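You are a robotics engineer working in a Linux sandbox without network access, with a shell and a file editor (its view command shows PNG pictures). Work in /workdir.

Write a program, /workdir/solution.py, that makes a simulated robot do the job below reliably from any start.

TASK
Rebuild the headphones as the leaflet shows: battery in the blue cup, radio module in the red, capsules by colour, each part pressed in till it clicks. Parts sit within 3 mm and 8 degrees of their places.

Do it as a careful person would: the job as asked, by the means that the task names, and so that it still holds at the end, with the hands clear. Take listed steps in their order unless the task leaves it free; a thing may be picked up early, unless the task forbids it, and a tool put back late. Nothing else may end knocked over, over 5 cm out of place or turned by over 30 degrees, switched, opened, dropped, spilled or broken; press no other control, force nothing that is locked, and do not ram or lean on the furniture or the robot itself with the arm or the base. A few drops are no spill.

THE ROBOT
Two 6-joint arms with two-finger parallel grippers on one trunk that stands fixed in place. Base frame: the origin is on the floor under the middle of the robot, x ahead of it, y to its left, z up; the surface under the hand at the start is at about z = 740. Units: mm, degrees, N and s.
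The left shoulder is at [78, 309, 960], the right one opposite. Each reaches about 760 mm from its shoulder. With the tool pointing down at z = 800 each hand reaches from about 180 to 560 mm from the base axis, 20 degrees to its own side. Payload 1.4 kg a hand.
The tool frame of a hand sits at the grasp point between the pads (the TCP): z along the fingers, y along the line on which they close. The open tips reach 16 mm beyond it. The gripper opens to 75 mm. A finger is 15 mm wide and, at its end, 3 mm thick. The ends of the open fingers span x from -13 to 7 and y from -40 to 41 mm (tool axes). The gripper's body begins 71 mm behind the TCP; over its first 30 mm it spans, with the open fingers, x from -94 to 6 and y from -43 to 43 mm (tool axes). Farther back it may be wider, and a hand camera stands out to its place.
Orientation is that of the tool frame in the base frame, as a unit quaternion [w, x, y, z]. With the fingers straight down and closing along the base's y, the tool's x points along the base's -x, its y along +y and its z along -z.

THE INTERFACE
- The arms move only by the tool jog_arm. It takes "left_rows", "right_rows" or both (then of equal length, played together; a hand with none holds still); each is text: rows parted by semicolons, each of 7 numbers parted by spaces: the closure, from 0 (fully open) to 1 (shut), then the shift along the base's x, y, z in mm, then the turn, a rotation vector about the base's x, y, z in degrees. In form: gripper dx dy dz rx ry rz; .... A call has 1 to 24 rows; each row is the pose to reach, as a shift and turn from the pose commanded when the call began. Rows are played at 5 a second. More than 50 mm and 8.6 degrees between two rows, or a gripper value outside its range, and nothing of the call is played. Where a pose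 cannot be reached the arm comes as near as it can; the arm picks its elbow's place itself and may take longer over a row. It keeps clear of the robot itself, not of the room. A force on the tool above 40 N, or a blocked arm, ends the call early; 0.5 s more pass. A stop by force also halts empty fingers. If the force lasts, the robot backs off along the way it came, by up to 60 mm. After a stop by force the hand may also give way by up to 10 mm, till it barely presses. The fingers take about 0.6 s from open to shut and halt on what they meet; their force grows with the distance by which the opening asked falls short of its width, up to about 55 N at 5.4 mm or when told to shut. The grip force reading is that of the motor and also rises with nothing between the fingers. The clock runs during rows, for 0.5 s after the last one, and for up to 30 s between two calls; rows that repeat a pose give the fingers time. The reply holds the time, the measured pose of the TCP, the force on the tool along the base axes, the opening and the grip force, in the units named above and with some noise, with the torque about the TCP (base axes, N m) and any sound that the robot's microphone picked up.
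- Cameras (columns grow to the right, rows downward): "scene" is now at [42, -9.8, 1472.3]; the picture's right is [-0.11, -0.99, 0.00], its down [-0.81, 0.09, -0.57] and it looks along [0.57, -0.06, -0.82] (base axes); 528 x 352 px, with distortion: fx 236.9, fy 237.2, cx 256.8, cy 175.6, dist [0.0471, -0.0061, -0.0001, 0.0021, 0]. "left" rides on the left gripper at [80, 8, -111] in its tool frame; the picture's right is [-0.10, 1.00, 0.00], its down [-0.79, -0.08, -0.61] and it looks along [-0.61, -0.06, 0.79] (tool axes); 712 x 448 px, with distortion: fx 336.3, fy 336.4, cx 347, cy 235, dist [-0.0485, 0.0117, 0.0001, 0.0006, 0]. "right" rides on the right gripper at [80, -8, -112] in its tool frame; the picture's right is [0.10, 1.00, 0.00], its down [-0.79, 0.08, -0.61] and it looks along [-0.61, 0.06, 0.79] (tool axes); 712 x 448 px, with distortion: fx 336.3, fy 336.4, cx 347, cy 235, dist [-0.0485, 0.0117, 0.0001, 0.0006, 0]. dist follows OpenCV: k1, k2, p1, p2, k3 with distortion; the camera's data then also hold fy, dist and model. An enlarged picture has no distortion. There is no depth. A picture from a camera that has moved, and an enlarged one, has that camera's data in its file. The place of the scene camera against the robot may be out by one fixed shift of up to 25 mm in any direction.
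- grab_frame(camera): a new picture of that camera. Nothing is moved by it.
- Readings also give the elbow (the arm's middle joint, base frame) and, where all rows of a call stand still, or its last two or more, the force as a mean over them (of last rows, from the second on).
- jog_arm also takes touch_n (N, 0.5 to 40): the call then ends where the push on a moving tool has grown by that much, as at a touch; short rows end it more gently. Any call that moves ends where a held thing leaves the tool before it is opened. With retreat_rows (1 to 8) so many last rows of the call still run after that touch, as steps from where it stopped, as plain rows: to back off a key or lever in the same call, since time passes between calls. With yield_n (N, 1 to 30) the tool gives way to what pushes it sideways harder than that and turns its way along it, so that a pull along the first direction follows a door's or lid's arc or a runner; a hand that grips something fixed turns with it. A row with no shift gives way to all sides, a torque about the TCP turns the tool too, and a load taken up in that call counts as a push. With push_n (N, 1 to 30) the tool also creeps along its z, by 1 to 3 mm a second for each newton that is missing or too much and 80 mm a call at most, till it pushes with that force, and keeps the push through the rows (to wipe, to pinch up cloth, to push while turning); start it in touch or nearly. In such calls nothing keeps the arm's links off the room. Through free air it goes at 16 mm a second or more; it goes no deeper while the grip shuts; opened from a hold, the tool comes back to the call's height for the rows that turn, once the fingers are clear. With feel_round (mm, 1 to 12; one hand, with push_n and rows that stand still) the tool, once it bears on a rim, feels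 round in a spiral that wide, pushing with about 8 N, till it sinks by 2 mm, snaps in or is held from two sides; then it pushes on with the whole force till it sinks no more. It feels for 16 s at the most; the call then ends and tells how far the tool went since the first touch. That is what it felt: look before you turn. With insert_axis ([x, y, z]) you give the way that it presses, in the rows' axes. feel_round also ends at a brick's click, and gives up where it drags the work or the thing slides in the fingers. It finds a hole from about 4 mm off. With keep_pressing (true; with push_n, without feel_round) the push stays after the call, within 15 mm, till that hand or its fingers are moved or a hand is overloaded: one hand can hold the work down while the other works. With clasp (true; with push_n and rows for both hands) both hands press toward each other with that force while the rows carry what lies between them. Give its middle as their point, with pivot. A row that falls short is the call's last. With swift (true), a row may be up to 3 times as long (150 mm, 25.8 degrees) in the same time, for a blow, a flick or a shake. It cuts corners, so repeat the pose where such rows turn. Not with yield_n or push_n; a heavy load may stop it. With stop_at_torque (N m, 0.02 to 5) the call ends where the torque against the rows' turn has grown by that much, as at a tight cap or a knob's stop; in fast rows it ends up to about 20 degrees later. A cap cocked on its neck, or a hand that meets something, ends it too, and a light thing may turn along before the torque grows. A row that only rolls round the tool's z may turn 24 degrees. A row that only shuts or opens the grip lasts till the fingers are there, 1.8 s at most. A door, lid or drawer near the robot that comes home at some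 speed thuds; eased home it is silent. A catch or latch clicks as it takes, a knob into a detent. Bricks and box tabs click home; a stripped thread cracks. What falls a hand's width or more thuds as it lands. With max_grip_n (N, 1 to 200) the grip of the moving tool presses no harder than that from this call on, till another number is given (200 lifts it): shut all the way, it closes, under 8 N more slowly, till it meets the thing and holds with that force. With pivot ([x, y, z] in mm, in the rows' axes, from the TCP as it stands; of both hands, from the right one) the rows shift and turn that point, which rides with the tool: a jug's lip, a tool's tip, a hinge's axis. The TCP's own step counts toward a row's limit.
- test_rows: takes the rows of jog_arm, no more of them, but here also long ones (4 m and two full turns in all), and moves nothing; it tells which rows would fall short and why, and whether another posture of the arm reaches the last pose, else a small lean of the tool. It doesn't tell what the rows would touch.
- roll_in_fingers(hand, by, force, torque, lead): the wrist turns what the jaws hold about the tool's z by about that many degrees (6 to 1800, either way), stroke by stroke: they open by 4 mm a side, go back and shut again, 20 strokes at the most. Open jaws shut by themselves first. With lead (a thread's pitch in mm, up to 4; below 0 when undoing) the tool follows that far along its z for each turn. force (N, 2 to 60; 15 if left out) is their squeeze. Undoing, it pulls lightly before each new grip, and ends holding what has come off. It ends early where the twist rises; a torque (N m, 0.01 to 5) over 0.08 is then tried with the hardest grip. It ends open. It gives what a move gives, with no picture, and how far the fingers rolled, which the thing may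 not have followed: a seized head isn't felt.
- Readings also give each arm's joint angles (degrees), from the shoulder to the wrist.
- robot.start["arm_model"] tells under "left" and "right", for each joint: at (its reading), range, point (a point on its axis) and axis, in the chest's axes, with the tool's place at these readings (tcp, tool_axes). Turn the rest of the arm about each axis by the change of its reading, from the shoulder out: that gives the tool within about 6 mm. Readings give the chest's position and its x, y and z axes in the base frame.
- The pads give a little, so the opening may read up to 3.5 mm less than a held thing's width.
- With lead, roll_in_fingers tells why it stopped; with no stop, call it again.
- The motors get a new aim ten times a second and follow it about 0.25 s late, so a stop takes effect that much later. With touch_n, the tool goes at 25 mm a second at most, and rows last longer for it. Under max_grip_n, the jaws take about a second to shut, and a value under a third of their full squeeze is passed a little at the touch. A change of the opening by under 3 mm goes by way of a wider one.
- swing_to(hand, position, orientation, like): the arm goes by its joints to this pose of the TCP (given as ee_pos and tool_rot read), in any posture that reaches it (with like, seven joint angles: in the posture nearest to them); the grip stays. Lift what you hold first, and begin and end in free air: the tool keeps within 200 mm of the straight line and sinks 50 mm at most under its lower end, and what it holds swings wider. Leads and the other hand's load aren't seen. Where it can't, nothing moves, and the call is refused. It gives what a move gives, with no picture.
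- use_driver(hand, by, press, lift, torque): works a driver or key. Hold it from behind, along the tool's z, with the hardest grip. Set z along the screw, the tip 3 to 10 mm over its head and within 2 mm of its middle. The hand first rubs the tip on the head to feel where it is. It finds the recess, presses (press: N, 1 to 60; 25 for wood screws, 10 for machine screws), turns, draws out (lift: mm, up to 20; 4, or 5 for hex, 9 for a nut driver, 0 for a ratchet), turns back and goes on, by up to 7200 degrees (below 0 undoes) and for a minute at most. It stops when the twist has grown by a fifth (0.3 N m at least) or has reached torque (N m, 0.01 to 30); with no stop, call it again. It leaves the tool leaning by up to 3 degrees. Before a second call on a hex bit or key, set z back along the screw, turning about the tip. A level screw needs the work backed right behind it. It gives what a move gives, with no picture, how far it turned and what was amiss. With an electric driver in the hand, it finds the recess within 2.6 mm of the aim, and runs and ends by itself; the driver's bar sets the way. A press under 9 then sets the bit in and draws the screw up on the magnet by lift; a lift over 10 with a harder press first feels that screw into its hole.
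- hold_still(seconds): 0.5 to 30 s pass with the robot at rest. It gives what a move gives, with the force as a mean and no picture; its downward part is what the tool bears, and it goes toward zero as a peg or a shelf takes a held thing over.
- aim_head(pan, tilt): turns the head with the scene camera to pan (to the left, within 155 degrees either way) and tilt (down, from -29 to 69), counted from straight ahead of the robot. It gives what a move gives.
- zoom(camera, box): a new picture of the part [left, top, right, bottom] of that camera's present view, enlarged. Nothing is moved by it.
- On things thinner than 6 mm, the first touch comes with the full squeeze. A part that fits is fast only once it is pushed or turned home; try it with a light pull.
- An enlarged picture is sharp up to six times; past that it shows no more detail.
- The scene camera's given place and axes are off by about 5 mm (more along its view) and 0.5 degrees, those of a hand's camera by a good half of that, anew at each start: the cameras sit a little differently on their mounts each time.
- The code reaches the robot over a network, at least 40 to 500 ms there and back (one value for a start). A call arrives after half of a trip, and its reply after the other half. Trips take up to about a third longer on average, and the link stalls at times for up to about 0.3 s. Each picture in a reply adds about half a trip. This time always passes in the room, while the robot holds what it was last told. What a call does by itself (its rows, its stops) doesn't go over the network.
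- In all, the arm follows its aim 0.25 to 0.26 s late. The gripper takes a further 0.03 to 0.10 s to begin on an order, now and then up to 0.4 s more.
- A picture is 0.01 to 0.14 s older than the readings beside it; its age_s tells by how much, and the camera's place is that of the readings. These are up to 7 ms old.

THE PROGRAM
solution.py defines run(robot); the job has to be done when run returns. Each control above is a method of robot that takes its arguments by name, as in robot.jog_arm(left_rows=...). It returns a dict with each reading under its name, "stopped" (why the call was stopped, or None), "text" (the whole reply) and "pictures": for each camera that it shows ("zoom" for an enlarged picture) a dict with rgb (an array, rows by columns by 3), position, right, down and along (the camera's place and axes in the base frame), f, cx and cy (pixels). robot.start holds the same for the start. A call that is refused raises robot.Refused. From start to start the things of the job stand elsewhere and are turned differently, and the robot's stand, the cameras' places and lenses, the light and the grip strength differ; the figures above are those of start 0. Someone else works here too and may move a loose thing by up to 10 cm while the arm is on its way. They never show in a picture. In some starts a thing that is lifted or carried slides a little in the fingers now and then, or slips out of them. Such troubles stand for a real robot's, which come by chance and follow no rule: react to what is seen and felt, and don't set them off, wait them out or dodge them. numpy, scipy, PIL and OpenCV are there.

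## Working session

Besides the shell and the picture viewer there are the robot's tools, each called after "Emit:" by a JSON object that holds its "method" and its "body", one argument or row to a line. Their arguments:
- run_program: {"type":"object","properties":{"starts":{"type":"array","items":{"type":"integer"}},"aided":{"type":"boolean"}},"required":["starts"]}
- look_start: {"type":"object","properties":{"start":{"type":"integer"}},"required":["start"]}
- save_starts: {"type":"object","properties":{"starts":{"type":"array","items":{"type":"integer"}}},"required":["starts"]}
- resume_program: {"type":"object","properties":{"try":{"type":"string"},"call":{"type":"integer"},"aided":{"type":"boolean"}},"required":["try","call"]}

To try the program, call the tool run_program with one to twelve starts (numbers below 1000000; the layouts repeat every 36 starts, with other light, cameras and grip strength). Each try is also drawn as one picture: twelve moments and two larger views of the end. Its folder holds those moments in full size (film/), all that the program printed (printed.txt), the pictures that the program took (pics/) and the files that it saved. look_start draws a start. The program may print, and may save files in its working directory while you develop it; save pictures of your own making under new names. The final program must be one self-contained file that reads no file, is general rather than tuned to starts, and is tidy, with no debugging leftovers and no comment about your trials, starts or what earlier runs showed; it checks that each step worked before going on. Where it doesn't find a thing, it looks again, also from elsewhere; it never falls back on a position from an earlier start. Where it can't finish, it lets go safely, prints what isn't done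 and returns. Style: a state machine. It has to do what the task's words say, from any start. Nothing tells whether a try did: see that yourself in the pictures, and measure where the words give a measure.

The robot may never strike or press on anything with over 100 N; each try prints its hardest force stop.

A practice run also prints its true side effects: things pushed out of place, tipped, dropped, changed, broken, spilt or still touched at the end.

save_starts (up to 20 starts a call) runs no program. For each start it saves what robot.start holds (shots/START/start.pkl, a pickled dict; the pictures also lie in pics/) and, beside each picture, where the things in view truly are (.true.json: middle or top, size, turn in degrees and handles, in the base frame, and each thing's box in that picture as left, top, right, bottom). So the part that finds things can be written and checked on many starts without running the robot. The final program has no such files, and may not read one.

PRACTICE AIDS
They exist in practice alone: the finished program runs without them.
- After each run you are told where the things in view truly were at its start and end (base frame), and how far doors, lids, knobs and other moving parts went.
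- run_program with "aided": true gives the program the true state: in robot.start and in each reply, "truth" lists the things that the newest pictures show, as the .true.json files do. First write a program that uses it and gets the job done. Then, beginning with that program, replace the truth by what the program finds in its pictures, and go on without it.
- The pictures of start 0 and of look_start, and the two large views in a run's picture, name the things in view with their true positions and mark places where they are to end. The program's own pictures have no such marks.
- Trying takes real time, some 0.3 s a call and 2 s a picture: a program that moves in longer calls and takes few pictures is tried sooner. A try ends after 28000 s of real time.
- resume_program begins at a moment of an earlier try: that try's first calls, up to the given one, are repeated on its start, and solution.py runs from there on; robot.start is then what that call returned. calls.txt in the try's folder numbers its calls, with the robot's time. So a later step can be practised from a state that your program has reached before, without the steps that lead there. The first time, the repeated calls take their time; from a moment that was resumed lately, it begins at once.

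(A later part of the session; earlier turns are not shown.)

```bash
cd /workdir && ls runs/046_start220 && cat runs/046_start220/printed.txt && tail -70 runs/046_start220/calls.txt | cut -c1-220 && ls runs/046_start220/pics | tail -30
```

```text
calls.txt
film
film.png
pics
printed.txt
solution.py
Not done: cushion (band)
343 604.2 s hold_still
344 604.5 s grab_frame
345 605.0 s zoom
346 607.3 s jog_arm
347 608.7 s hold_still
348 609.1 s grab_frame
349 609.6 s zoom
350 611.9 s jog_arm
351 613.2 s hold_still
352 613.6 s grab_frame
353 614.2 s zoom
354 616.5 s jog_arm
355 617.9 s hold_still
356 618.2 s grab_frame
357 618.8 s zoom
358 621.0 s jog_arm
359 622.4 s hold_still
360 622.7 s grab_frame
361 623.4 s zoom
362 625.7 s jog_arm
363 627.1 s hold_still
364 627.4 s grab_frame
365 628.0 s zoom
366 630.2 s jog_arm
367 631.5 s hold_still
368 631.9 s grab_frame
369 632.4 s zoom
370 634.7 s jog_arm
371 636.1 s hold_still
372 636.4 s grab_frame
373 637.0 s zoom
374 639.3 s jog_arm
375 640.6 s hold_still
376 640.9 s grab_frame
377 641.4 s zoom
378 643.8 s jog_arm
379 645.1 s hold_still
380 645.5 s grab_frame
381 646.0 s zoom
382 648.3 s jog_arm
383 649.7 s hold_still
384 650.0 s grab_frame
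385 650.6 s zoom
386 652.9 s jog_arm
387 654.3 s hold_still
388 654.6 s grab_frame
389 655.2 s zoom
390 657.5 s jog_arm
391 658.9 s hold_still
392 659.3 s grab_frame
393 659.9 s zoom
394 662.1 s jog_arm
395 663.5 s hold_still
396 663.8 s grab_frame
397 664.4 s zoom
398 666.7 s jog_arm
399 668.0 s hold_still
400 668.4 s grab_frame
401 668.9 s zoom
402 671.2 s jog_arm
403 672.6 s hold_still
404 672.9 s grab_frame
405 673.4 s zoom
406 675.7 s jog_arm
407 677.1 s hold_still
408 677.4 s grab_frame
409 678.0 s zoom
410 680.0 s jog_arm
411 685.7 s jog_arm
412 687.0 s jog_arm
425_zoom.json
425_zoom.png
429_right.json
429_right.png
430_zoom.json
430_zoom.png
433_right.json
433_right.png
434_zoom.json
434_zoom.png
437_right.json
437_right.png
438_zoom.json
438_zoom.png
441_right.json
441_right.png
442_zoom.json
442_zoom.png
445_right.json
445_right.png
446_zoom.json
446_zoom.png
449_right.json
449_right.png
450_zoom.json
450_zoom.png
453_right.json
453_right.png
454_zoom.json
454_zoom.png
```

View /workdir/runs/046_start220/film.png

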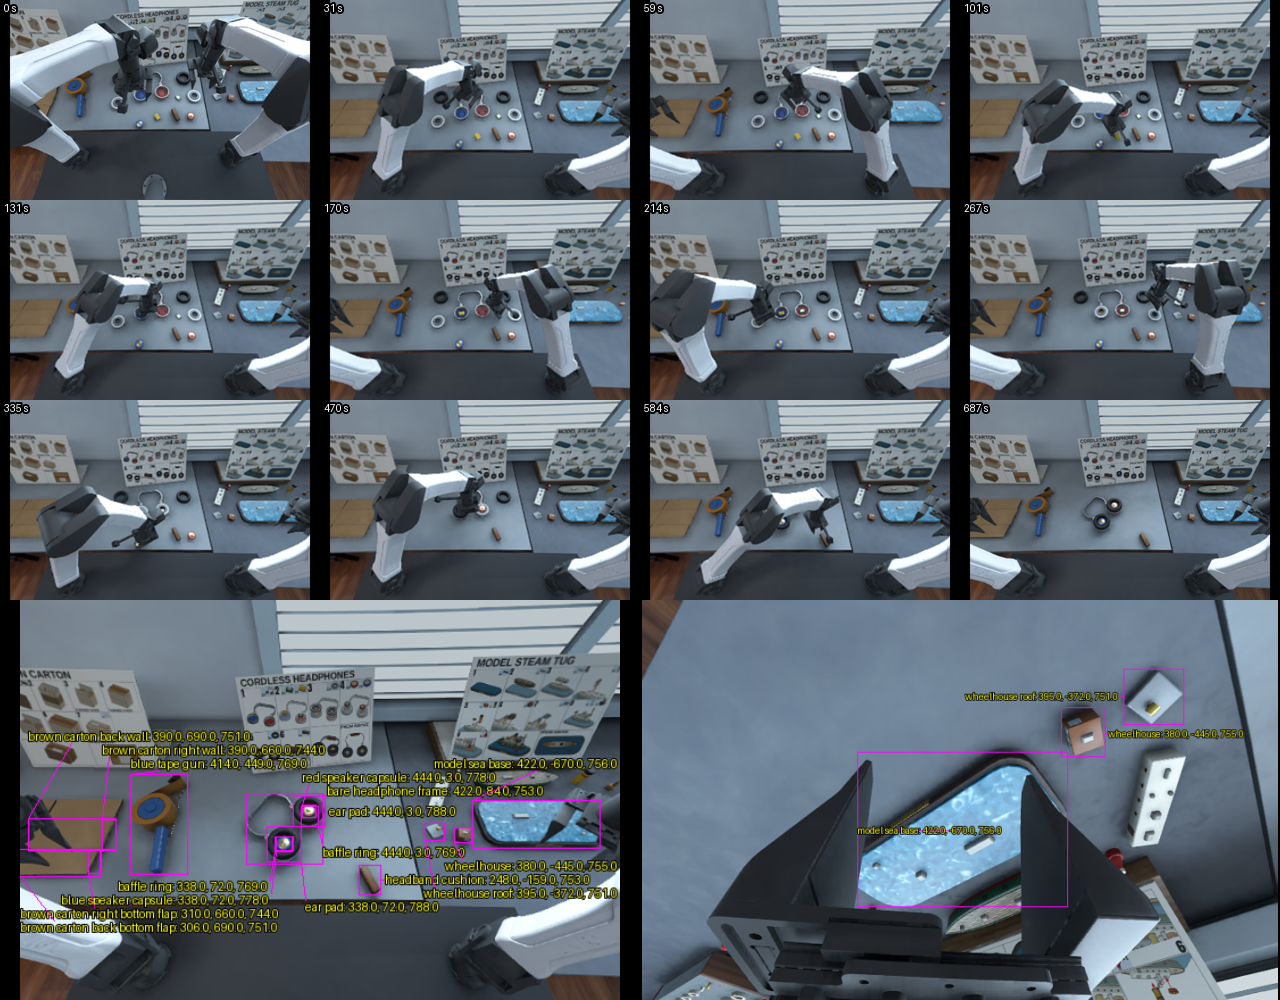

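```bash
cd /workdir && cat src/g_job.py
```

```text
# ---------------------------------------------------------------------------- the job

VANTAGE = pose((45, 0, -105))
GRIPPED = np.array([1.5, 0.7, 0.5, 0.7, 0.7, 1.5])
SLID = np.array([3.0, 0.7, 3.0, 2.0, 3.0, 2.0])
TOUCHED = np.array([2.0, 2.0, 0, 0, 0, 1.5])
SET_DOWN = np.array([6, 6, 0.05, 0.05, 0.05, 6])
RELEASE_PLAY = 14.0
PLANS_PER_STEP, SCANS_PER_STEP, MISSES_PER_STEP = 20, 4, 11
MOVES_PER_GRIP, PRESSES_PER_GRIP = 16, 2


class Job:
    """The state machine. Each state is a method that returns the next state, or None at the end."""

    def __init__(self, robot):
        self.link, self.belief = Link(robot), Belief()
        self.head = Head(self.link, self.belief)
        self.arms = {side: Arm(self.link, side, self.belief) for side in SIDES}
        self.world = World(self.belief)
        self.planner = Planner(self.world, self.arms)
        self.steps = [step for stage in STAGES for step in stage]
        self.arm = self.move = self.held = self.gripped = self.imprint = self.target = None
        self.plans = self.scans = self.misses = self.moves = self.presses = 0
        self.surveyed = False

    # ------------------------------------------------------------------------ helpers

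    def use(self, side):
        """Makes one arm the working one, with the other out of the way."""
        for arm in self.arms.values():
            if arm.side != side:
                arm.park()
        self.arm = self.arms[side]

    def survey(self):
        for arm in self.arms.values():
            arm.park()
        self.world.survey(self.head, self.head.shoot())

    def view(self, point, sides=tuple(SIDES), yaws=None, turn=0, detail=None):
        """Takes a hand's picture of a point on the table, along one of the yaws or turn off the arm's line."""
        options = []
        for side in sides:
            line_of_arm = np.degrees(np.arctan2(*(point - shoulder(side))[1::-1]))
            for yaw, pitch, back in product(yaws or [line_of_arm + turn], (5, 15, 25), (0, 40, 80, 120)):
                tool = tool_pose(point, yaw, pitch) @ VANTAGE @ pose((back, 0, 0))
                tool[2, 3] = max(tool[2, 3], TABLE + 100)
                options.append((reach_costs(side, tool) + pitch / 25 + back / 40, side, tool))
        cost, side, tool = min(options, key=lambda option: option[0])
        if not np.isfinite(cost):
            return None
        self.use(side)
        self.arm.closure = 0.0
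        self.arm.travel(tool)
        return self.arm.shoot(detail)

    def missing(self):
        """A thing to look for before going on, or None. One that is neither needed nor in the way gets one scan."""
        frame, parts, kind = self.world.frame, self.world.parts, self.steps[0].kind
        lost = [thing for thing in [frame] + parts if not thing.found]
        at_hand = any(part.found and part.kind is kind for part in parts)
        needed = [thing for thing in lost if thing is frame or thing.aloft or thing.kind is kind and not at_hand]
        return next(iter(needed if needed or self.scans else lost), None)

    def see_held(self, shot, spreads):
        """Finds how the part sits in the fingers, within spreads of where it sat. Returns how well it shows."""
        shape, expected = self.move.thing.kind.shape, inverse(self.arm.mount) @ self.held
        axes = in_axes(self.held) @ carried(self.held[:3, 3] - (0, 0, TIP - 5))
        spread = axes @ np.diag(spreads ** 2) @ axes.T
        steps = self.world.random.multivariate_normal(np.zeros(6), spread, 20 if spreads is SLID else 0)
        starts = [expected] + [expected @ pose(step[:3], step[3:]) for step in steps]
        fit = shot.best_fit(shape, starts, 3 * spreads[0], expected, spread)
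        if fit.good(0.45, 12):
            self.held = self.arm.mount @ fit.pose
        self.imprint = Imprint(shot, shape, inverse(self.arm.mount) @ self.held)
        return fit.share

    def sits_well(self, shot):
        """Whether the part has stayed in the fingers, or slid only a little. Hides what is behind it."""
        if not self.imprint.is_in(shot) and self.see_held(shot, SLID) < 0.55:
            return False
        shot.covers.append(apply(inverse(self.arm.mount) @ self.held, self.move.thing.kind.hull()))
        slide = twist(self.held @ inverse(self.gripped))
        return norm(slide[:3]) < 5 and norm(slide[3:]) < 7

    def holding(self):
        return -5 < self.arm.opening - self.move.width < 4

    def clicked(self):
        return self.move.step is not None and self.link.caught

    def all_hold(self):
        """Whether as many catches hold as parts have been put in."""
        return self.link.clicks >= len(self.world.done)

    def destination(self, frame):
        """The tool's pose that puts the held part at its goal, with the frame at this pose."""
        move = self.move
        goal = frame @ move.goal if move.step else move.goal
        if not move.thing.kind.period:
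            goal = goal @ pose(turn=(0, 0, -yaw_of(inverse(move.hold @ self.held))))
        return goal @ inverse(self.held)

    def let_go(self):
        """Opens the fingers, still bearing down a little, and takes them straight up."""
        arm = self.arm
        if arm.lag > 14:
            arm.shift((0, 0, arm.lag - 12, 0, 0, 0), 8)
        arm.set_opening(max(arm.opening, min(self.move.opening, self.move.width + RELEASE_PLAY)))
        arm.go(raised(arm.tool, HOVER), 10)
        self.held = None

    def press_down(self):
        """Lowers the tool to its target, feels round if it is held up, and presses till the part clicks."""
        arm, spirals = self.arm, [3.5, 5.5, 7.5, 9.0]
        self.belief.loosen(self.world.frame.slots, TOUCHED)
        for _ in range(40):
            rest = gap(arm.tool, self.target)
            held_up = arm.lag > (10 if rest[2] < -0.5 else 18)
            if self.clicked() or rest[2] > 8 or arm.lag > (26 if spirals or rest[2] > -2.5 else FREE_LAG):
                break
            if held_up and spirals:
                moved = arm.shift([*rest[:2], 0, 0, 0, 0]) and (self.clicked() or arm.stir(spirals.pop(0)))
            else:
                moved = arm.shift([*(0.6 * rest[:2] * (arm.lag < 6)), -max(2, arm.lag / 4), 0, 0, 0])
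            if not moved:
                break

    def press_on(self, step):
        """Presses with the shut fingers on the part of a step that is done."""
        side, touch = self.planner.touch(step)
        self.use(side)
        arm, frame = self.arm, self.world.frame
        arm.closure = 1.0
        if arm.travel(raised(frame.pose @ touch, HOVER)) and self.world.look(arm, arm.shoot(), frame):
            arm.settle(raised(frame.pose @ touch, HOVER))
            arm.lower((frame.pose @ touch)[2, 3])
            if not self.all_hold() and arm.blocked:
                arm.shift((0, 0, min(arm.lag - 26, 0), 0, 0, 0))
            arm.go(raised(arm.tool, HOVER), 10)
            self.belief.loosen(frame.slots, TOUCHED)

    def foot_height(self, tool):
        """How far the lowest point of the held part is over the table, with the tool at this pose."""
        return apply(tool @ self.held, self.move.thing.kind.hull())[:, 2].min() - TABLE

    def fail(self, tool):
        """Makes the planner avoid this pose of the working hand."""
        self.planner.failures[self.arm.side].append(tool)

    # ------------------------------------------------------------------------ states: finding

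    def set_up(self):
        """Finds the things with the scene camera."""
        for pan, tilt in ((0, 57), (20, 50), (-20, 50)):
            self.link.call("aim_head", pan=pan, tilt=tilt)
            self.survey()
            if self.world.frame.found:
                self.world.mark_ground()
                return self.calibrate
        return self.give_up

    def calibrate(self):
        """Each hand looks at the frame from three sides, which shows the errors of its arm."""
        world = self.world
        for side in SIDES:
            measured = False
            for turn in (0, 45, -45):
                shot = self.view(apply(world.frame.pose, (0, 40, 15)), [side], turn=turn)
                if shot:
                    measured = measured or self.arm.measure_mount(shot)
                    world.confirm(self.arm, shot, world.frame)
                    world.glance(self.arm, shot, world.frame)
        return self.plan

    def plan(self):
        if not self.all_hold():
            return self.reseat
        if not self.steps:
            return self.finish
        self.plans += 1
        if self.plans > PLANS_PER_STEP or self.scans > SCANS_PER_STEP or self.misses > MISSES_PER_STEP:
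            return self.give_up
        if self.missing():
            return self.scan if self.surveyed else self.hunt
        if self.steps[0].kind is CUSHION and not self.world.parts[0].oriented:
            return self.find_slot
        self.world.mark_ground()
        self.move = self.planner.next_move(self.steps)
        if not self.move:
            self.planner.forget_failures()
        return self.approach if self.move else self.hunt

    def hunt(self):
        """Looks over the whole table with the scene camera."""
        self.survey()
        self.surveyed = True
        return self.plan

    def scan(self):
        """Looks for the missing thing with the hands' cameras: where it was last, then all over the table."""
        world, thing = self.world, self.missing()
        last = thing.pose[:2, 3]
        limits = zip(world.ground.min(0) - (20, 0), world.ground.max(0) - (30, 0))
        grid = np.array(list(product(*(np.linspace(low, high, int((high - low) / 150) + 2) for low, high in limits))))
        self.surveyed, self.scans = False, self.scans + 1
        for spot, turn in [(last, 0), (last, 45)] + [(spot, 0) for spot in grid[np.argsort(norm(grid - last))]]:
            shot = self.view(np.append(spot, TABLE + 15), turn=turn)
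            if shot and world.seek(self.arm, shot, thing, spot):
                break
        return self.plan

    def find_slot(self):
        """Looks at an end of the cushion to learn on which side its slot lies."""
        cushion = self.world.parts[0]
        middle, yaw = apply(cushion.pose, (0, 0, 13)), yaw_of(cushion.pose)
        shot = self.view(middle, yaws=[yaw + turn for turn in (0, 180, 20, -20, 160, -160)], detail=middle)
        if shot and self.world.look(self.arm, shot, cushion):
            self.world.orient(self.arm, shot, cushion)
        return self.plan

    # ------------------------------------------------------------------------ states: taking

    def approach(self):
        """Brings the open hand over the thing, and from there just over its top."""
        move, thing = self.move, self.move.thing
        self.use(move.side)
        arm, planned = self.arm, thing.pose
        arm.closure = 1 - move.opening / FULL_OPENING
        if not arm.travel(raised(planned @ move.hold, HOVER)):
            self.fail(planned @ move.hold)
            return self.plan
        for low in (True, False):
            shot = arm.shoot()
            if not self.world.look(arm, shot, thing):
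                self.fail(planned @ move.hold)
                return self.plan
            self.surveyed = False
            moved = gap(planned, thing.pose)
            if self.world.look_around(arm, shot, thing) or norm(moved[:2]) > 15 or abs(moved[5]) > 10:
                return self.plan
            if low:
                arm.go(raised(thing.pose @ move.hold, 23))
        return self.grasp

    def grasp(self):
        """Lowers the fingers round the thing, or into it, and shuts them."""
        arm, move = self.arm, self.move
        self.target = grip = move.thing.pose @ move.hold
        self.moves, self.presses, self.link.caught = 0, 0, False
        rest = arm.settle(grip)
        if norm(rest[:2]) < 4 and abs(rest[2]) < 5 or not move.width and norm(rest[:3]) < 10:
            arm.set_opening(0)
            if self.holding():
                self.held = inverse(move.hold)
                self.held[[0, 2], 3] = (inverse(arm.tool) @ move.thing.pose)[[0, 2], 3]
                if not self.clicked():
                    return self.drag if move.thing is self.world.frame or not move.width else self.lift
        if self.clicked():
            return self.release
        self.fail(grip)
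        self.let_go()
        return self.plan

    def drag(self):
        """Slides the thing over the table."""
        arm, move = self.arm, self.move
        middle = pose((0, 56, 0))
        path = between(move.thing.pose @ middle, move.goal @ middle) @ inverse(middle)
        arm.play([arm.reading_for(raised(place @ move.hold, -2 if move.width else 0)) for place in path], (8, 2.5))
        move.thing.put(level(arm.tool @ self.held), SET_DOWN)
        self.let_go()
        return self.review

    def review(self):
        """Looks where the thing that was let go has come to lie."""
        self.world.look(self.arm, self.arm.shoot(), self.move.thing)
        return self.plan

    def lift(self):
        """Lifts the part a little, and looks how it sits in the fingers."""
        self.move.thing.found = False
        self.arm.go(raised(self.arm.tool, 20), 6)
        if not self.holding():
            return self.recover
        share = self.see_held(self.arm.shoot(), SLID if self.move.thing.aloft else GRIPPED)
        self.gripped = self.held
        return self.carry if share > 0.3 else self.put_back

    def carry(self):
        """Takes the part over its goal, just clear of the others."""
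        self.moves += 1
        if self.moves > MOVES_PER_GRIP + 5:
            return self.give_up
        height = self.world.obstacles()[:, 3].max(initial=TABLE + self.world.frame.kind.height) + 20 - TABLE
        self.target = self.destination(self.world.frame.pose)
        rise = height - self.foot_height(self.target)
        arrived = self.arm.travel(raised(self.target, min(rise, HOVER)), self.target[2, 3] + rise)
        if not self.holding():
            return self.recover
        if not arrived:
            return self.put_back
        return self.align if self.move.step else self.set_down

    # ------------------------------------------------------------------------ states: placing

    def align(self):
        """Brings the part just over its seat, as the hand's camera sees both."""
        arm, world, frame = self.arm, self.world, self.world.frame
        if self.clicked():
            return self.release
        if not self.holding():
            return self.recover
        self.moves += 1
        shot = arm.shoot()
        if self.moves > MOVES_PER_GRIP or not (self.sits_well(shot) and world.look(arm, shot, frame)):
            return self.put_back
        self.target = self.destination(arm.tool @ arm.mount @ frame.sighting)
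        above = raised(self.target, self.move.thing.kind.entry + 5)
        rest = gap(arm.tool, above)
        if norm(rest[:2]) < 2.5 and abs(rest[2]) < 4 and norm(rest[3:]) < 1.5:
            return self.insert
        if norm(rest[:2]) > 15 or norm(rest[3:]) > 6:
            return self.carry if np.isfinite(reach_costs(arm.side, above)) else self.put_back
        if norm(rest[:2]) > 5:
            arm.shift(rest * (1, 1, 0, 1, 1, 1), 8)
        elif arm.settle(above, 1.5)[2] < -4 and arm.blocked:
            return self.withdraw
        return self.align

    def insert(self):
        """Presses the part in till it clicks."""
        self.press_down()
        return self.release if self.clicked() else self.withdraw

    def withdraw(self):
        """Lifts a part that has not gone in, to aim it anew."""
        arm = self.arm
        self.presses, self.misses = self.presses + 1, self.misses + 1
        arm.play([arm.read], (8, 3))
        if self.clicked():
            return self.release
        if not self.holding():
            return self.recover
        arm.go(raised(arm.tool, max(self.move.thing.kind.entry + gap(arm.tool, self.target)[2], 0) + 12), 4)
        return self.align if self.presses < PRESSES_PER_GRIP else self.put_back

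    def release(self):
        """Presses a part that has clicked a little further, and lets it go."""
        if self.arm.lag < 10:
            self.arm.shift((0, 0, -3, 0, 0, 0))
        self.let_go()
        return self.inspect

    def inspect(self):
        """Counts the part as in, checks that no catch has given, and looks where the frame stands now."""
        world = self.world
        world.join(self.steps.pop(0), self.move.thing)
        if self.all_hold():
            self.plans = self.scans = self.misses = 0
        else:
            self.fail(self.target)
        self.belief.loosen(world.frame.slots, TOUCHED)
        world.confirm(self.arm, self.arm.shoot(), world.frame)
        return self.plan

    def reseat(self):
        """A catch has given. Presses on the two parts nearest to the hand, else does the nearer one's step anew."""
        world = self.world
        hand = (inverse(world.frame.pose) @ self.arm.tool)[:3, 3]
        nearest = sorted(world.done, key=lambda step: norm(step.seat[:3, 3] - hand))[:2]
        print("A catch has given, and is pressed home again.")
        for step in nearest:
            self.press_on(step)
            if self.all_hold():
                return self.plan
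        world.part_from(nearest[0])
        self.steps.insert(0, nearest[0])
        return self.plan

    def put_back(self):
        """Gives up this grip, and lays the part on the table to take it anew."""
        if self.clicked():
            return self.release
        if not self.holding():
            return self.recover
        self.fail(self.destination(self.world.frame.pose))
        self.move = self.planner.lay_aside(self.move)
        return self.carry

    def set_down(self):
        """Lowers the part onto the table. If it meets something else, another place is tried."""
        arm = self.arm
        arm.go(raised(arm.tool, 25 - self.foot_height(arm.tool)), 6)
        if arm.lower(self.target[2, 3] - 1.5) > 12 and self.holding():
            return self.put_back
        self.move.thing.put(level(arm.tool @ self.held), SET_DOWN)
        self.let_go()
        return self.review

    def recover(self):
        """The part has left the fingers, and is looked for under the hand."""
        if self.clicked():
            return self.release
        thing = self.move.thing
        print(f"The {thing.kind.name} has left the fingers and is looked for.")
        thing.put(level(self.arm.tool @ self.held), ON_TABLE)
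        thing.found = thing.oriented = False
        self.let_go()
        self.surveyed = True
        return self.plan

    # ------------------------------------------------------------------------ states: ending

    def finish(self):
        for arm in self.arms.values():
            arm.park()
        print("The headphones are rebuilt.")

    def give_up(self):
        if self.held is not None:
            self.arm.lower(self.arm.tool[2, 3] - self.foot_height(self.arm.tool))
            self.let_go()
        for arm in self.arms.values():
            arm.park()
        print("Not done:", ", ".join(f"{step.kind.name} ({step.cup or 'band'})" for step in self.steps))


def run(robot):
    job = Job(robot)
    state = job.set_up
    while state:
        try:
            state = state()
        except robot.Refused as refusal:
            print("The robot refused a call:", refusal)
            state = None if state == job.give_up else job.give_up
```

```bash
cd /workdir && cat src/f_plan.py
```

```text
# ---------------------------------------------------------------------------- planning

PITCHES = (-24, -12, 0, 10, 19, 26, 32)
PLAY, LEAST_PLAY = 18.0, 9.0
HOVER = 45.0
HAND_CAMERA = [(x, y, z) for x, z in ((72, -96), (98, -116)) for y in (-20, 20)] + [(40, 0, -105)]
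HAND_BODY = np.array([(x, y, -74) for x in (-92, -45, 4) for y in (-50, 0, 50)] + HAND_CAMERA, float)
HAND_ENVELOPE = np.array([(x, y, -45) for x in (-92, 4) for y in (-70, 70)] + HAND_CAMERA, float)
TRUNK_FRONT, TRUNK_TOP = 146.0, 862.0
DETOUR = 14.0
LONGEST_SPAN = 509.0


def room(points, posts):
    """The least distance of a set of points from the posts, for each set of a stack."""
    if not len(posts):
        return np.full(points.shape[:-2], 99.0)
    aside = norm(points[..., None, :2] - posts[:, :2]) - posts[:, 2]
    return np.maximum(aside, points[..., None, 2] - posts[:, 3]).min((-1, -2))


def reach_costs(side, tools):
    """How hard each tool pose is to reach, infinite where the joints or the trunk forbid it."""
    envelope = apply(tools, HAND_ENVELOPE)
    clearance = np.maximum(envelope[..., 0] - TRUNK_FRONT, envelope[..., 2] - TRUNK_TOP).min(-1)
    return Posture(side, tools).strain() + np.where(clearance > 0, np.clip(6 - clearance / 5, 0, None), np.inf)


def hand_costs(side, tools, opening=None, loose=None, posts=None):
    """How awkward each tool pose is. The fingers keep off the loose posts, the rest off all posts."""
    costs = np.maximum(reach_costs(side, tools), Posture(side, raised(tools, HOVER)).strain())
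    if posts is not None:
        able = np.isfinite(costs)
        body = apply(tools[able], HAND_BODY)
        fingers = apply(tools[able], np.vstack(finger_bodies(opening)[:4]))
        least = np.min([room(fingers, loose) + 7, room(body, posts), body[..., 2].min(-1) - TABLE - 12], 0)
        clear = (least > 6) & (fingers[..., 2].min(-1) > TABLE)
        costs[able] += np.where(clear, (np.clip(20 - least, 0, None) / 6) ** 2, np.inf)
    return costs


class Holds:
    """All the ways of holding a kind of thing: tools[turn, hold], in the thing's frame."""

    def __init__(self, kind, play=PLAY):
        ways = list(product(kind.grips, PITCHES))
        self.grips, self.turns = [grip for grip, _ in ways], kind.turns()
        self.tools = self.turns[:, None] @ np.array([grip.tool(pitch) for grip, pitch in ways])
        self.own = np.array([grip.cost + (pitch / 17) ** 2 + 3 * (pitch < 0) for grip, pitch in ways])
        self.opening = max(grip.width for grip in self.grips) + play

    def costs(self, places, loose=None, posts=None):
        """costs[..., side, turn, hold] at a place or at each of a stack."""
        tools = places[..., None, None, :, :] @ self.tools
        rolled = (np.degrees(tools[..., 2, 1]) / 12) ** 2
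        return np.stack([hand_costs(side, tools, self.opening, loose, posts) + rolled for side in SIDES], -3)

    def transfer(self, sources, goals):
        """The least cost of a transfer, from the costs at both ends. Detours count in steps of DETOUR."""
        goals = goals.min(-2)
        direct = (sources.min(-2) + goals + self.own).min((-1, -2))
        return np.where(np.isfinite(direct), np.minimum(direct, DETOUR - 4),
                        np.where(np.isfinite(goals.min((-1, -2))), DETOUR, 2 * DETOUR))


@dataclass
class Move:
    """One hand's handling of a thing.

    hold: the tool's pose in the thing's frame
    goal: where the thing goes; in the frame's frame if it is the seat of a step
    """
    side: str
    thing: Thing
    width: float
    hold: np.ndarray
    goal: np.ndarray = None
    step: Step = None
    play: float = PLAY

    @property
    def opening(self):
        """How wide the fingers go round the thing. They stay shut where they only hook into it."""
        return self.width + self.play if self.width else 0.0


def between(start, end, count=8):
    """Poses of a thing on its way over the table."""
    return np.array([nudged(start, gap(start, end) * share) for share in np.linspace(0, 1, count)])


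class Planner:
    """Chooses the hand and the hold for each step, and the moves that bring things within reach."""

    def __init__(self, world, arms):
        self.world, self.arms = world, arms
        self.failures = {side: [] for side in SIDES}

    def forget_failures(self):
        for failures in self.failures.values():
            failures.clear()

    def penalties(self, side, tools):
        """Tool poses like a failed one cost more. A second failure bars them, and so does a straight elbow."""
        count = np.zeros(tools.shape[:-2])
        for failed in self.failures[side]:
            alike = (tools[..., :3, :3] * failed[:3, :3]).sum((-1, -2)) > 1 + 2 * np.cos(np.radians(25))
            count += alike & (norm(tools[..., :3, 3] - failed[:3, 3]) < 25)
        span = Posture(side, raised(tools, HOVER)).span + self.arms[side].overreach()
        return np.where((count < 2) & (span < LONGEST_SPAN), 4 * count, np.inf)

    def costs_at(self, holds, thing, place):
        """The costs of the holds with the thing at this place, given what stands around."""
        loose = self.world.obstacles(thing)
        posts = np.vstack([loose, thing.posts(place)])
        if place[2, 3] > TABLE + 1:
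            loose = loose[norm(loose[:, :2] - place[:2, 3]) > 56]
        return holds.costs(place, loose, posts) + [self.penalties(side, place @ holds.tools) for side in SIDES]

    def transfer(self, thing, goal, step=None):
        """The best way of taking a part to a goal with one grip, or None."""
        place = self.world.frame.pose @ goal if step else goal
        play = PLAY if self.can_grip(thing, PLAY) else LEAST_PLAY
        holds = Holds(thing.kind, play)
        source, target = self.costs_at(holds, thing, thing.pose), self.costs_at(holds, thing, place)
        total = source.min(1) + target.min(1) + holds.own
        side, hold = np.unravel_index(total.argmin(), total.shape)
        if np.isfinite(total[side, hold]):
            first, last = source[side, :, hold].argmin(), target[side, :, hold].argmin()
            return Move(list(SIDES)[side], thing, holds.grips[hold].width, holds.tools[first, hold],
                        goal @ holds.turns[last] @ inverse(holds.turns[first]), step, play)

    def touch(self, step):
        """The best hand for pressing on the seated part of a step, and its tool's pose in the frame's frame."""
        holds = Holds(step.kind)
        total = holds.costs(self.world.frame.pose @ step.seat, np.zeros((0, 4)), self.world.obstacles()) + holds.own
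        side, turn, hold = np.unravel_index(total.argmin(), total.shape)
        return list(SIDES)[side], step.seat @ holds.tools[turn, hold]

    def outlook(self, steps, frames):
        """For each pose of the frame, the cost of each step and the part that suits the first."""
        costs, chosen = [], []
        for kind in dict.fromkeys(step.kind for step in steps):
            holds, own = Holds(kind), [step for step in steps if step.kind is kind]
            parts = [part for part in self.world.parts if part.kind is kind and part.found]
            seats = [holds.costs(frames @ step.seat) for step in own]
            table = np.array([[holds.transfer(holds.costs(part.pose), seat) for seat in seats] for part in parts])
            if len(parts) == 0:
                costs += [np.zeros(len(frames))] * len(own)
            elif len(parts) == len(own) == 2:
                crossed = table[0, 1] + table[1, 0] < table[0, 0] + table[1, 1]
                costs += [np.where(crossed, table[1 - i, i], table[i, i]) for i in range(2)]
                chosen.append(parts[int(crossed[0])])
            else:
                costs += list(table[0])
                chosen.append(parts[0])
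        return np.array(costs), chosen[0]

    def free_places(self, thing, places, margin):
        """Those of the places where the thing stands on known ground, clear of the others."""
        posts = thing.posts(places)
        grounded = (depth_in(self.world.ground, posts[..., :2]) - posts[..., 2]).min(-1) > -5
        return places[grounded & (spacing(posts, self.world.obstacles(thing)) > margin)]

    def spare_places(self, part):
        """Places on the table for a part, and how crowded each is."""
        world = self.world
        low, high = world.ground.min(0), world.ground.max(0)
        places = np.array([flat(*spot) for spot in world.random.uniform((*low, -180), (*high, 180), (600, 3))])
        places = self.free_places(part, places, 25)
        return places, np.clip(70 - spacing(part.posts(places), world.obstacles(part)), 0, None) / 15

    def lay_aside(self, move):
        """A move that sets the held part down, where it came from if that is free."""
        part = move.thing
        places, crowding = self.spare_places(part)
        if spacing(part.posts(level(part.pose)), self.world.obstacles(part)) > 5 or not len(places):
            places, crowding = np.array([level(part.pose), *places]), np.append(-3, crowding)
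        tools = places @ move.hold
        costs = hand_costs(move.side, tools) + self.penalties(move.side, tools) + crowding
        costs += norm(places[:, :2, 3] - part.pose[:2, 3]) / 100
        return Move(move.side, part, move.width, move.hold, places[costs.argmin()], None, move.play)

    def relay(self, part, step=None):
        """A transfer of the part to a free place, from which it can be taken to the step's seat, or None."""
        holds = Holds(part.kind, LEAST_PLAY)
        places, crowding = self.spare_places(part)
        if len(places):
            ends = [part.pose, self.world.frame.pose @ step.seat] if step else [part.pose]
            there = holds.costs(places)
            legs = np.array([holds.transfer(self.costs_at(holds, part, end), there) for end in ends])
            total = np.where(legs.max(0) < DETOUR, legs.sum(0) + crowding, np.inf)
            for best in np.argsort(total)[:8]:
                move = np.isfinite(total[best]) and self.transfer(part, places[best])
                if move:
                    return move

    def make_room(self, part):
        """A move that takes a close neighbour of the part away, or None."""
        others = [other for other in self.world.parts if other.found and other is not part]
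        for other in sorted(others, key=lambda other: spacing(part.posts(), other.posts())):
            move = spacing(part.posts(), other.posts()) < 35 and self.relay(other)
            if move:
                return move

    def shift_frame(self, steps):
        """A move of the frame that helps the first of the steps and most of the others, or None."""
        world, frame = self.world, self.world.frame
        start, middle = frame.pose, pose((0, 56, 0))
        shifts = world.random.uniform((-260, -200, 0, 0, 0, -130), (60, 200, 0, 0, 0, 130), (6000, 6))
        shifts *= world.random.uniform(0.2, 1, (6000, 1))
        places = np.array([nudged(start @ middle, shift) @ inverse(middle) for shift in shifts])
        places = np.array([start, *self.free_places(frame, places, 12)[:900]])
        paths = np.array([between(start @ middle, place @ middle) @ inverse(middle) for place in places])
        paths = paths[spacing(frame.posts(paths[:, 1:]), world.obstacles(frame)).min(1) > 5][:400]
        costs = self.outlook(steps, np.array([start, *paths[:, -1]]))[0]
        helps = costs[0, 1:] <= costs[0, 0] - 4 if costs[0, 0] > DETOUR else costs[0, 1:] < DETOUR
        scores = np.where(helps, 2 * costs[0, 1:] + 0.5 * costs[1:, 1:].sum(0), np.inf)
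        holds, options = Holds(frame.kind), []
        source = self.costs_at(holds, frame, start)
        for index in np.argsort(scores)[:60]:
            if np.isfinite(scores[index]):
                path = paths[index]
                total = (source + holds.costs(path).max(0) + self.costs_at(holds, frame, path[-1]) + holds.own)[:, 0]
                side, hold = np.unravel_index(total.argmin(), total.shape)
                effort = norm(gap(start, path[-1])[:3]) / 150 + total.min() / 2
                options.append((scores[index] + effort, Move(list(SIDES)[side], frame, holds.grips[hold].width,
                                                             holds.tools[0, hold], path[-1])))
        score, move = min(options, key=lambda option: option[0], default=(np.inf, None))
        return move if np.isfinite(score) else None

    def pull(self, thing):
        """A way of hooking the shut fingers into a thing that is too far to grip, and drawing it in."""
        world, options = self.world, []
        others, holds = world.obstacles(thing), Holds(thing.kind)
        for (x, radius, floor), side in product(thing.kind.holes, SIDES):
            hole = apply(thing.pose, (x, 0, floor))
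            outward = unit((hole - shoulder(side)) * (1, 1, 0))
            bearing = np.degrees(np.arctan2(outward[1], outward[0]))
            ways = list(product((20, 30, 38, 45, 50, 55), (0, 45, -45, 90, -90)))
            tools = np.array([pose(hole + (27 - radius) * outward + 3 * UP, (0, 0, bearing)) @ pose(turn=(0, -lean, 0))
                              @ tool_pose((0, 0, TIP), spin) for lean, spin in ways])
            for veer, length in product((0, 25, -25, 50, -50), (50, 80, 110, 140)):
                shift = pose(-length * apply(pose(turn=(0, 0, veer)), outward))
                path = between(thing.pose, shift @ thing.pose)
                costs = sum(hand_costs(side, where @ tools, 0, others, others) for where in (np.eye(4), shift))
                costs += self.penalties(side, tools) + [(lean / 20) ** 2 for lean, _ in ways]
                costs += abs(veer) / 25 + length / 100
                then = min((holds.costs(path[-1]) + holds.own).min(), 20)
                crowding = np.clip(20 - spacing(thing.posts(path[2:]), others).min(), 0, None) / 2
                options.append((costs.min() + 2 * then + crowding,
                                Move(side, thing, 0, inverse(thing.pose) @ tools[costs.argmin()], path[-1])))
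        score, move = min(options, key=lambda option: option[0], default=(np.inf, None))
        return move if np.isfinite(score) else None

    def can_grip(self, thing, play=LEAST_PLAY):
        return np.isfinite(self.costs_at(Holds(thing.kind, play), thing, thing.pose).min())

    def next_move(self, steps):
        """The next move towards the first of the steps: the step itself if it can be done."""
        step, frame = steps[0], self.world.frame
        costs, part = self.outlook(steps, frame.pose[None])
        part = next((other for other in self.world.things() if other.aloft and other.kind is step.kind), part)
        if not self.can_grip(part):
            return self.pull(part) or self.make_room(part)
        move = self.transfer(part, step.seat, step)
        if not move and (costs[1:-1] < DETOUR).all():
            move = self.relay(part, step)
        return (move or self.shift_frame(steps) or self.relay(part, step) or self.make_room(part)
                or self.pull(frame))
```

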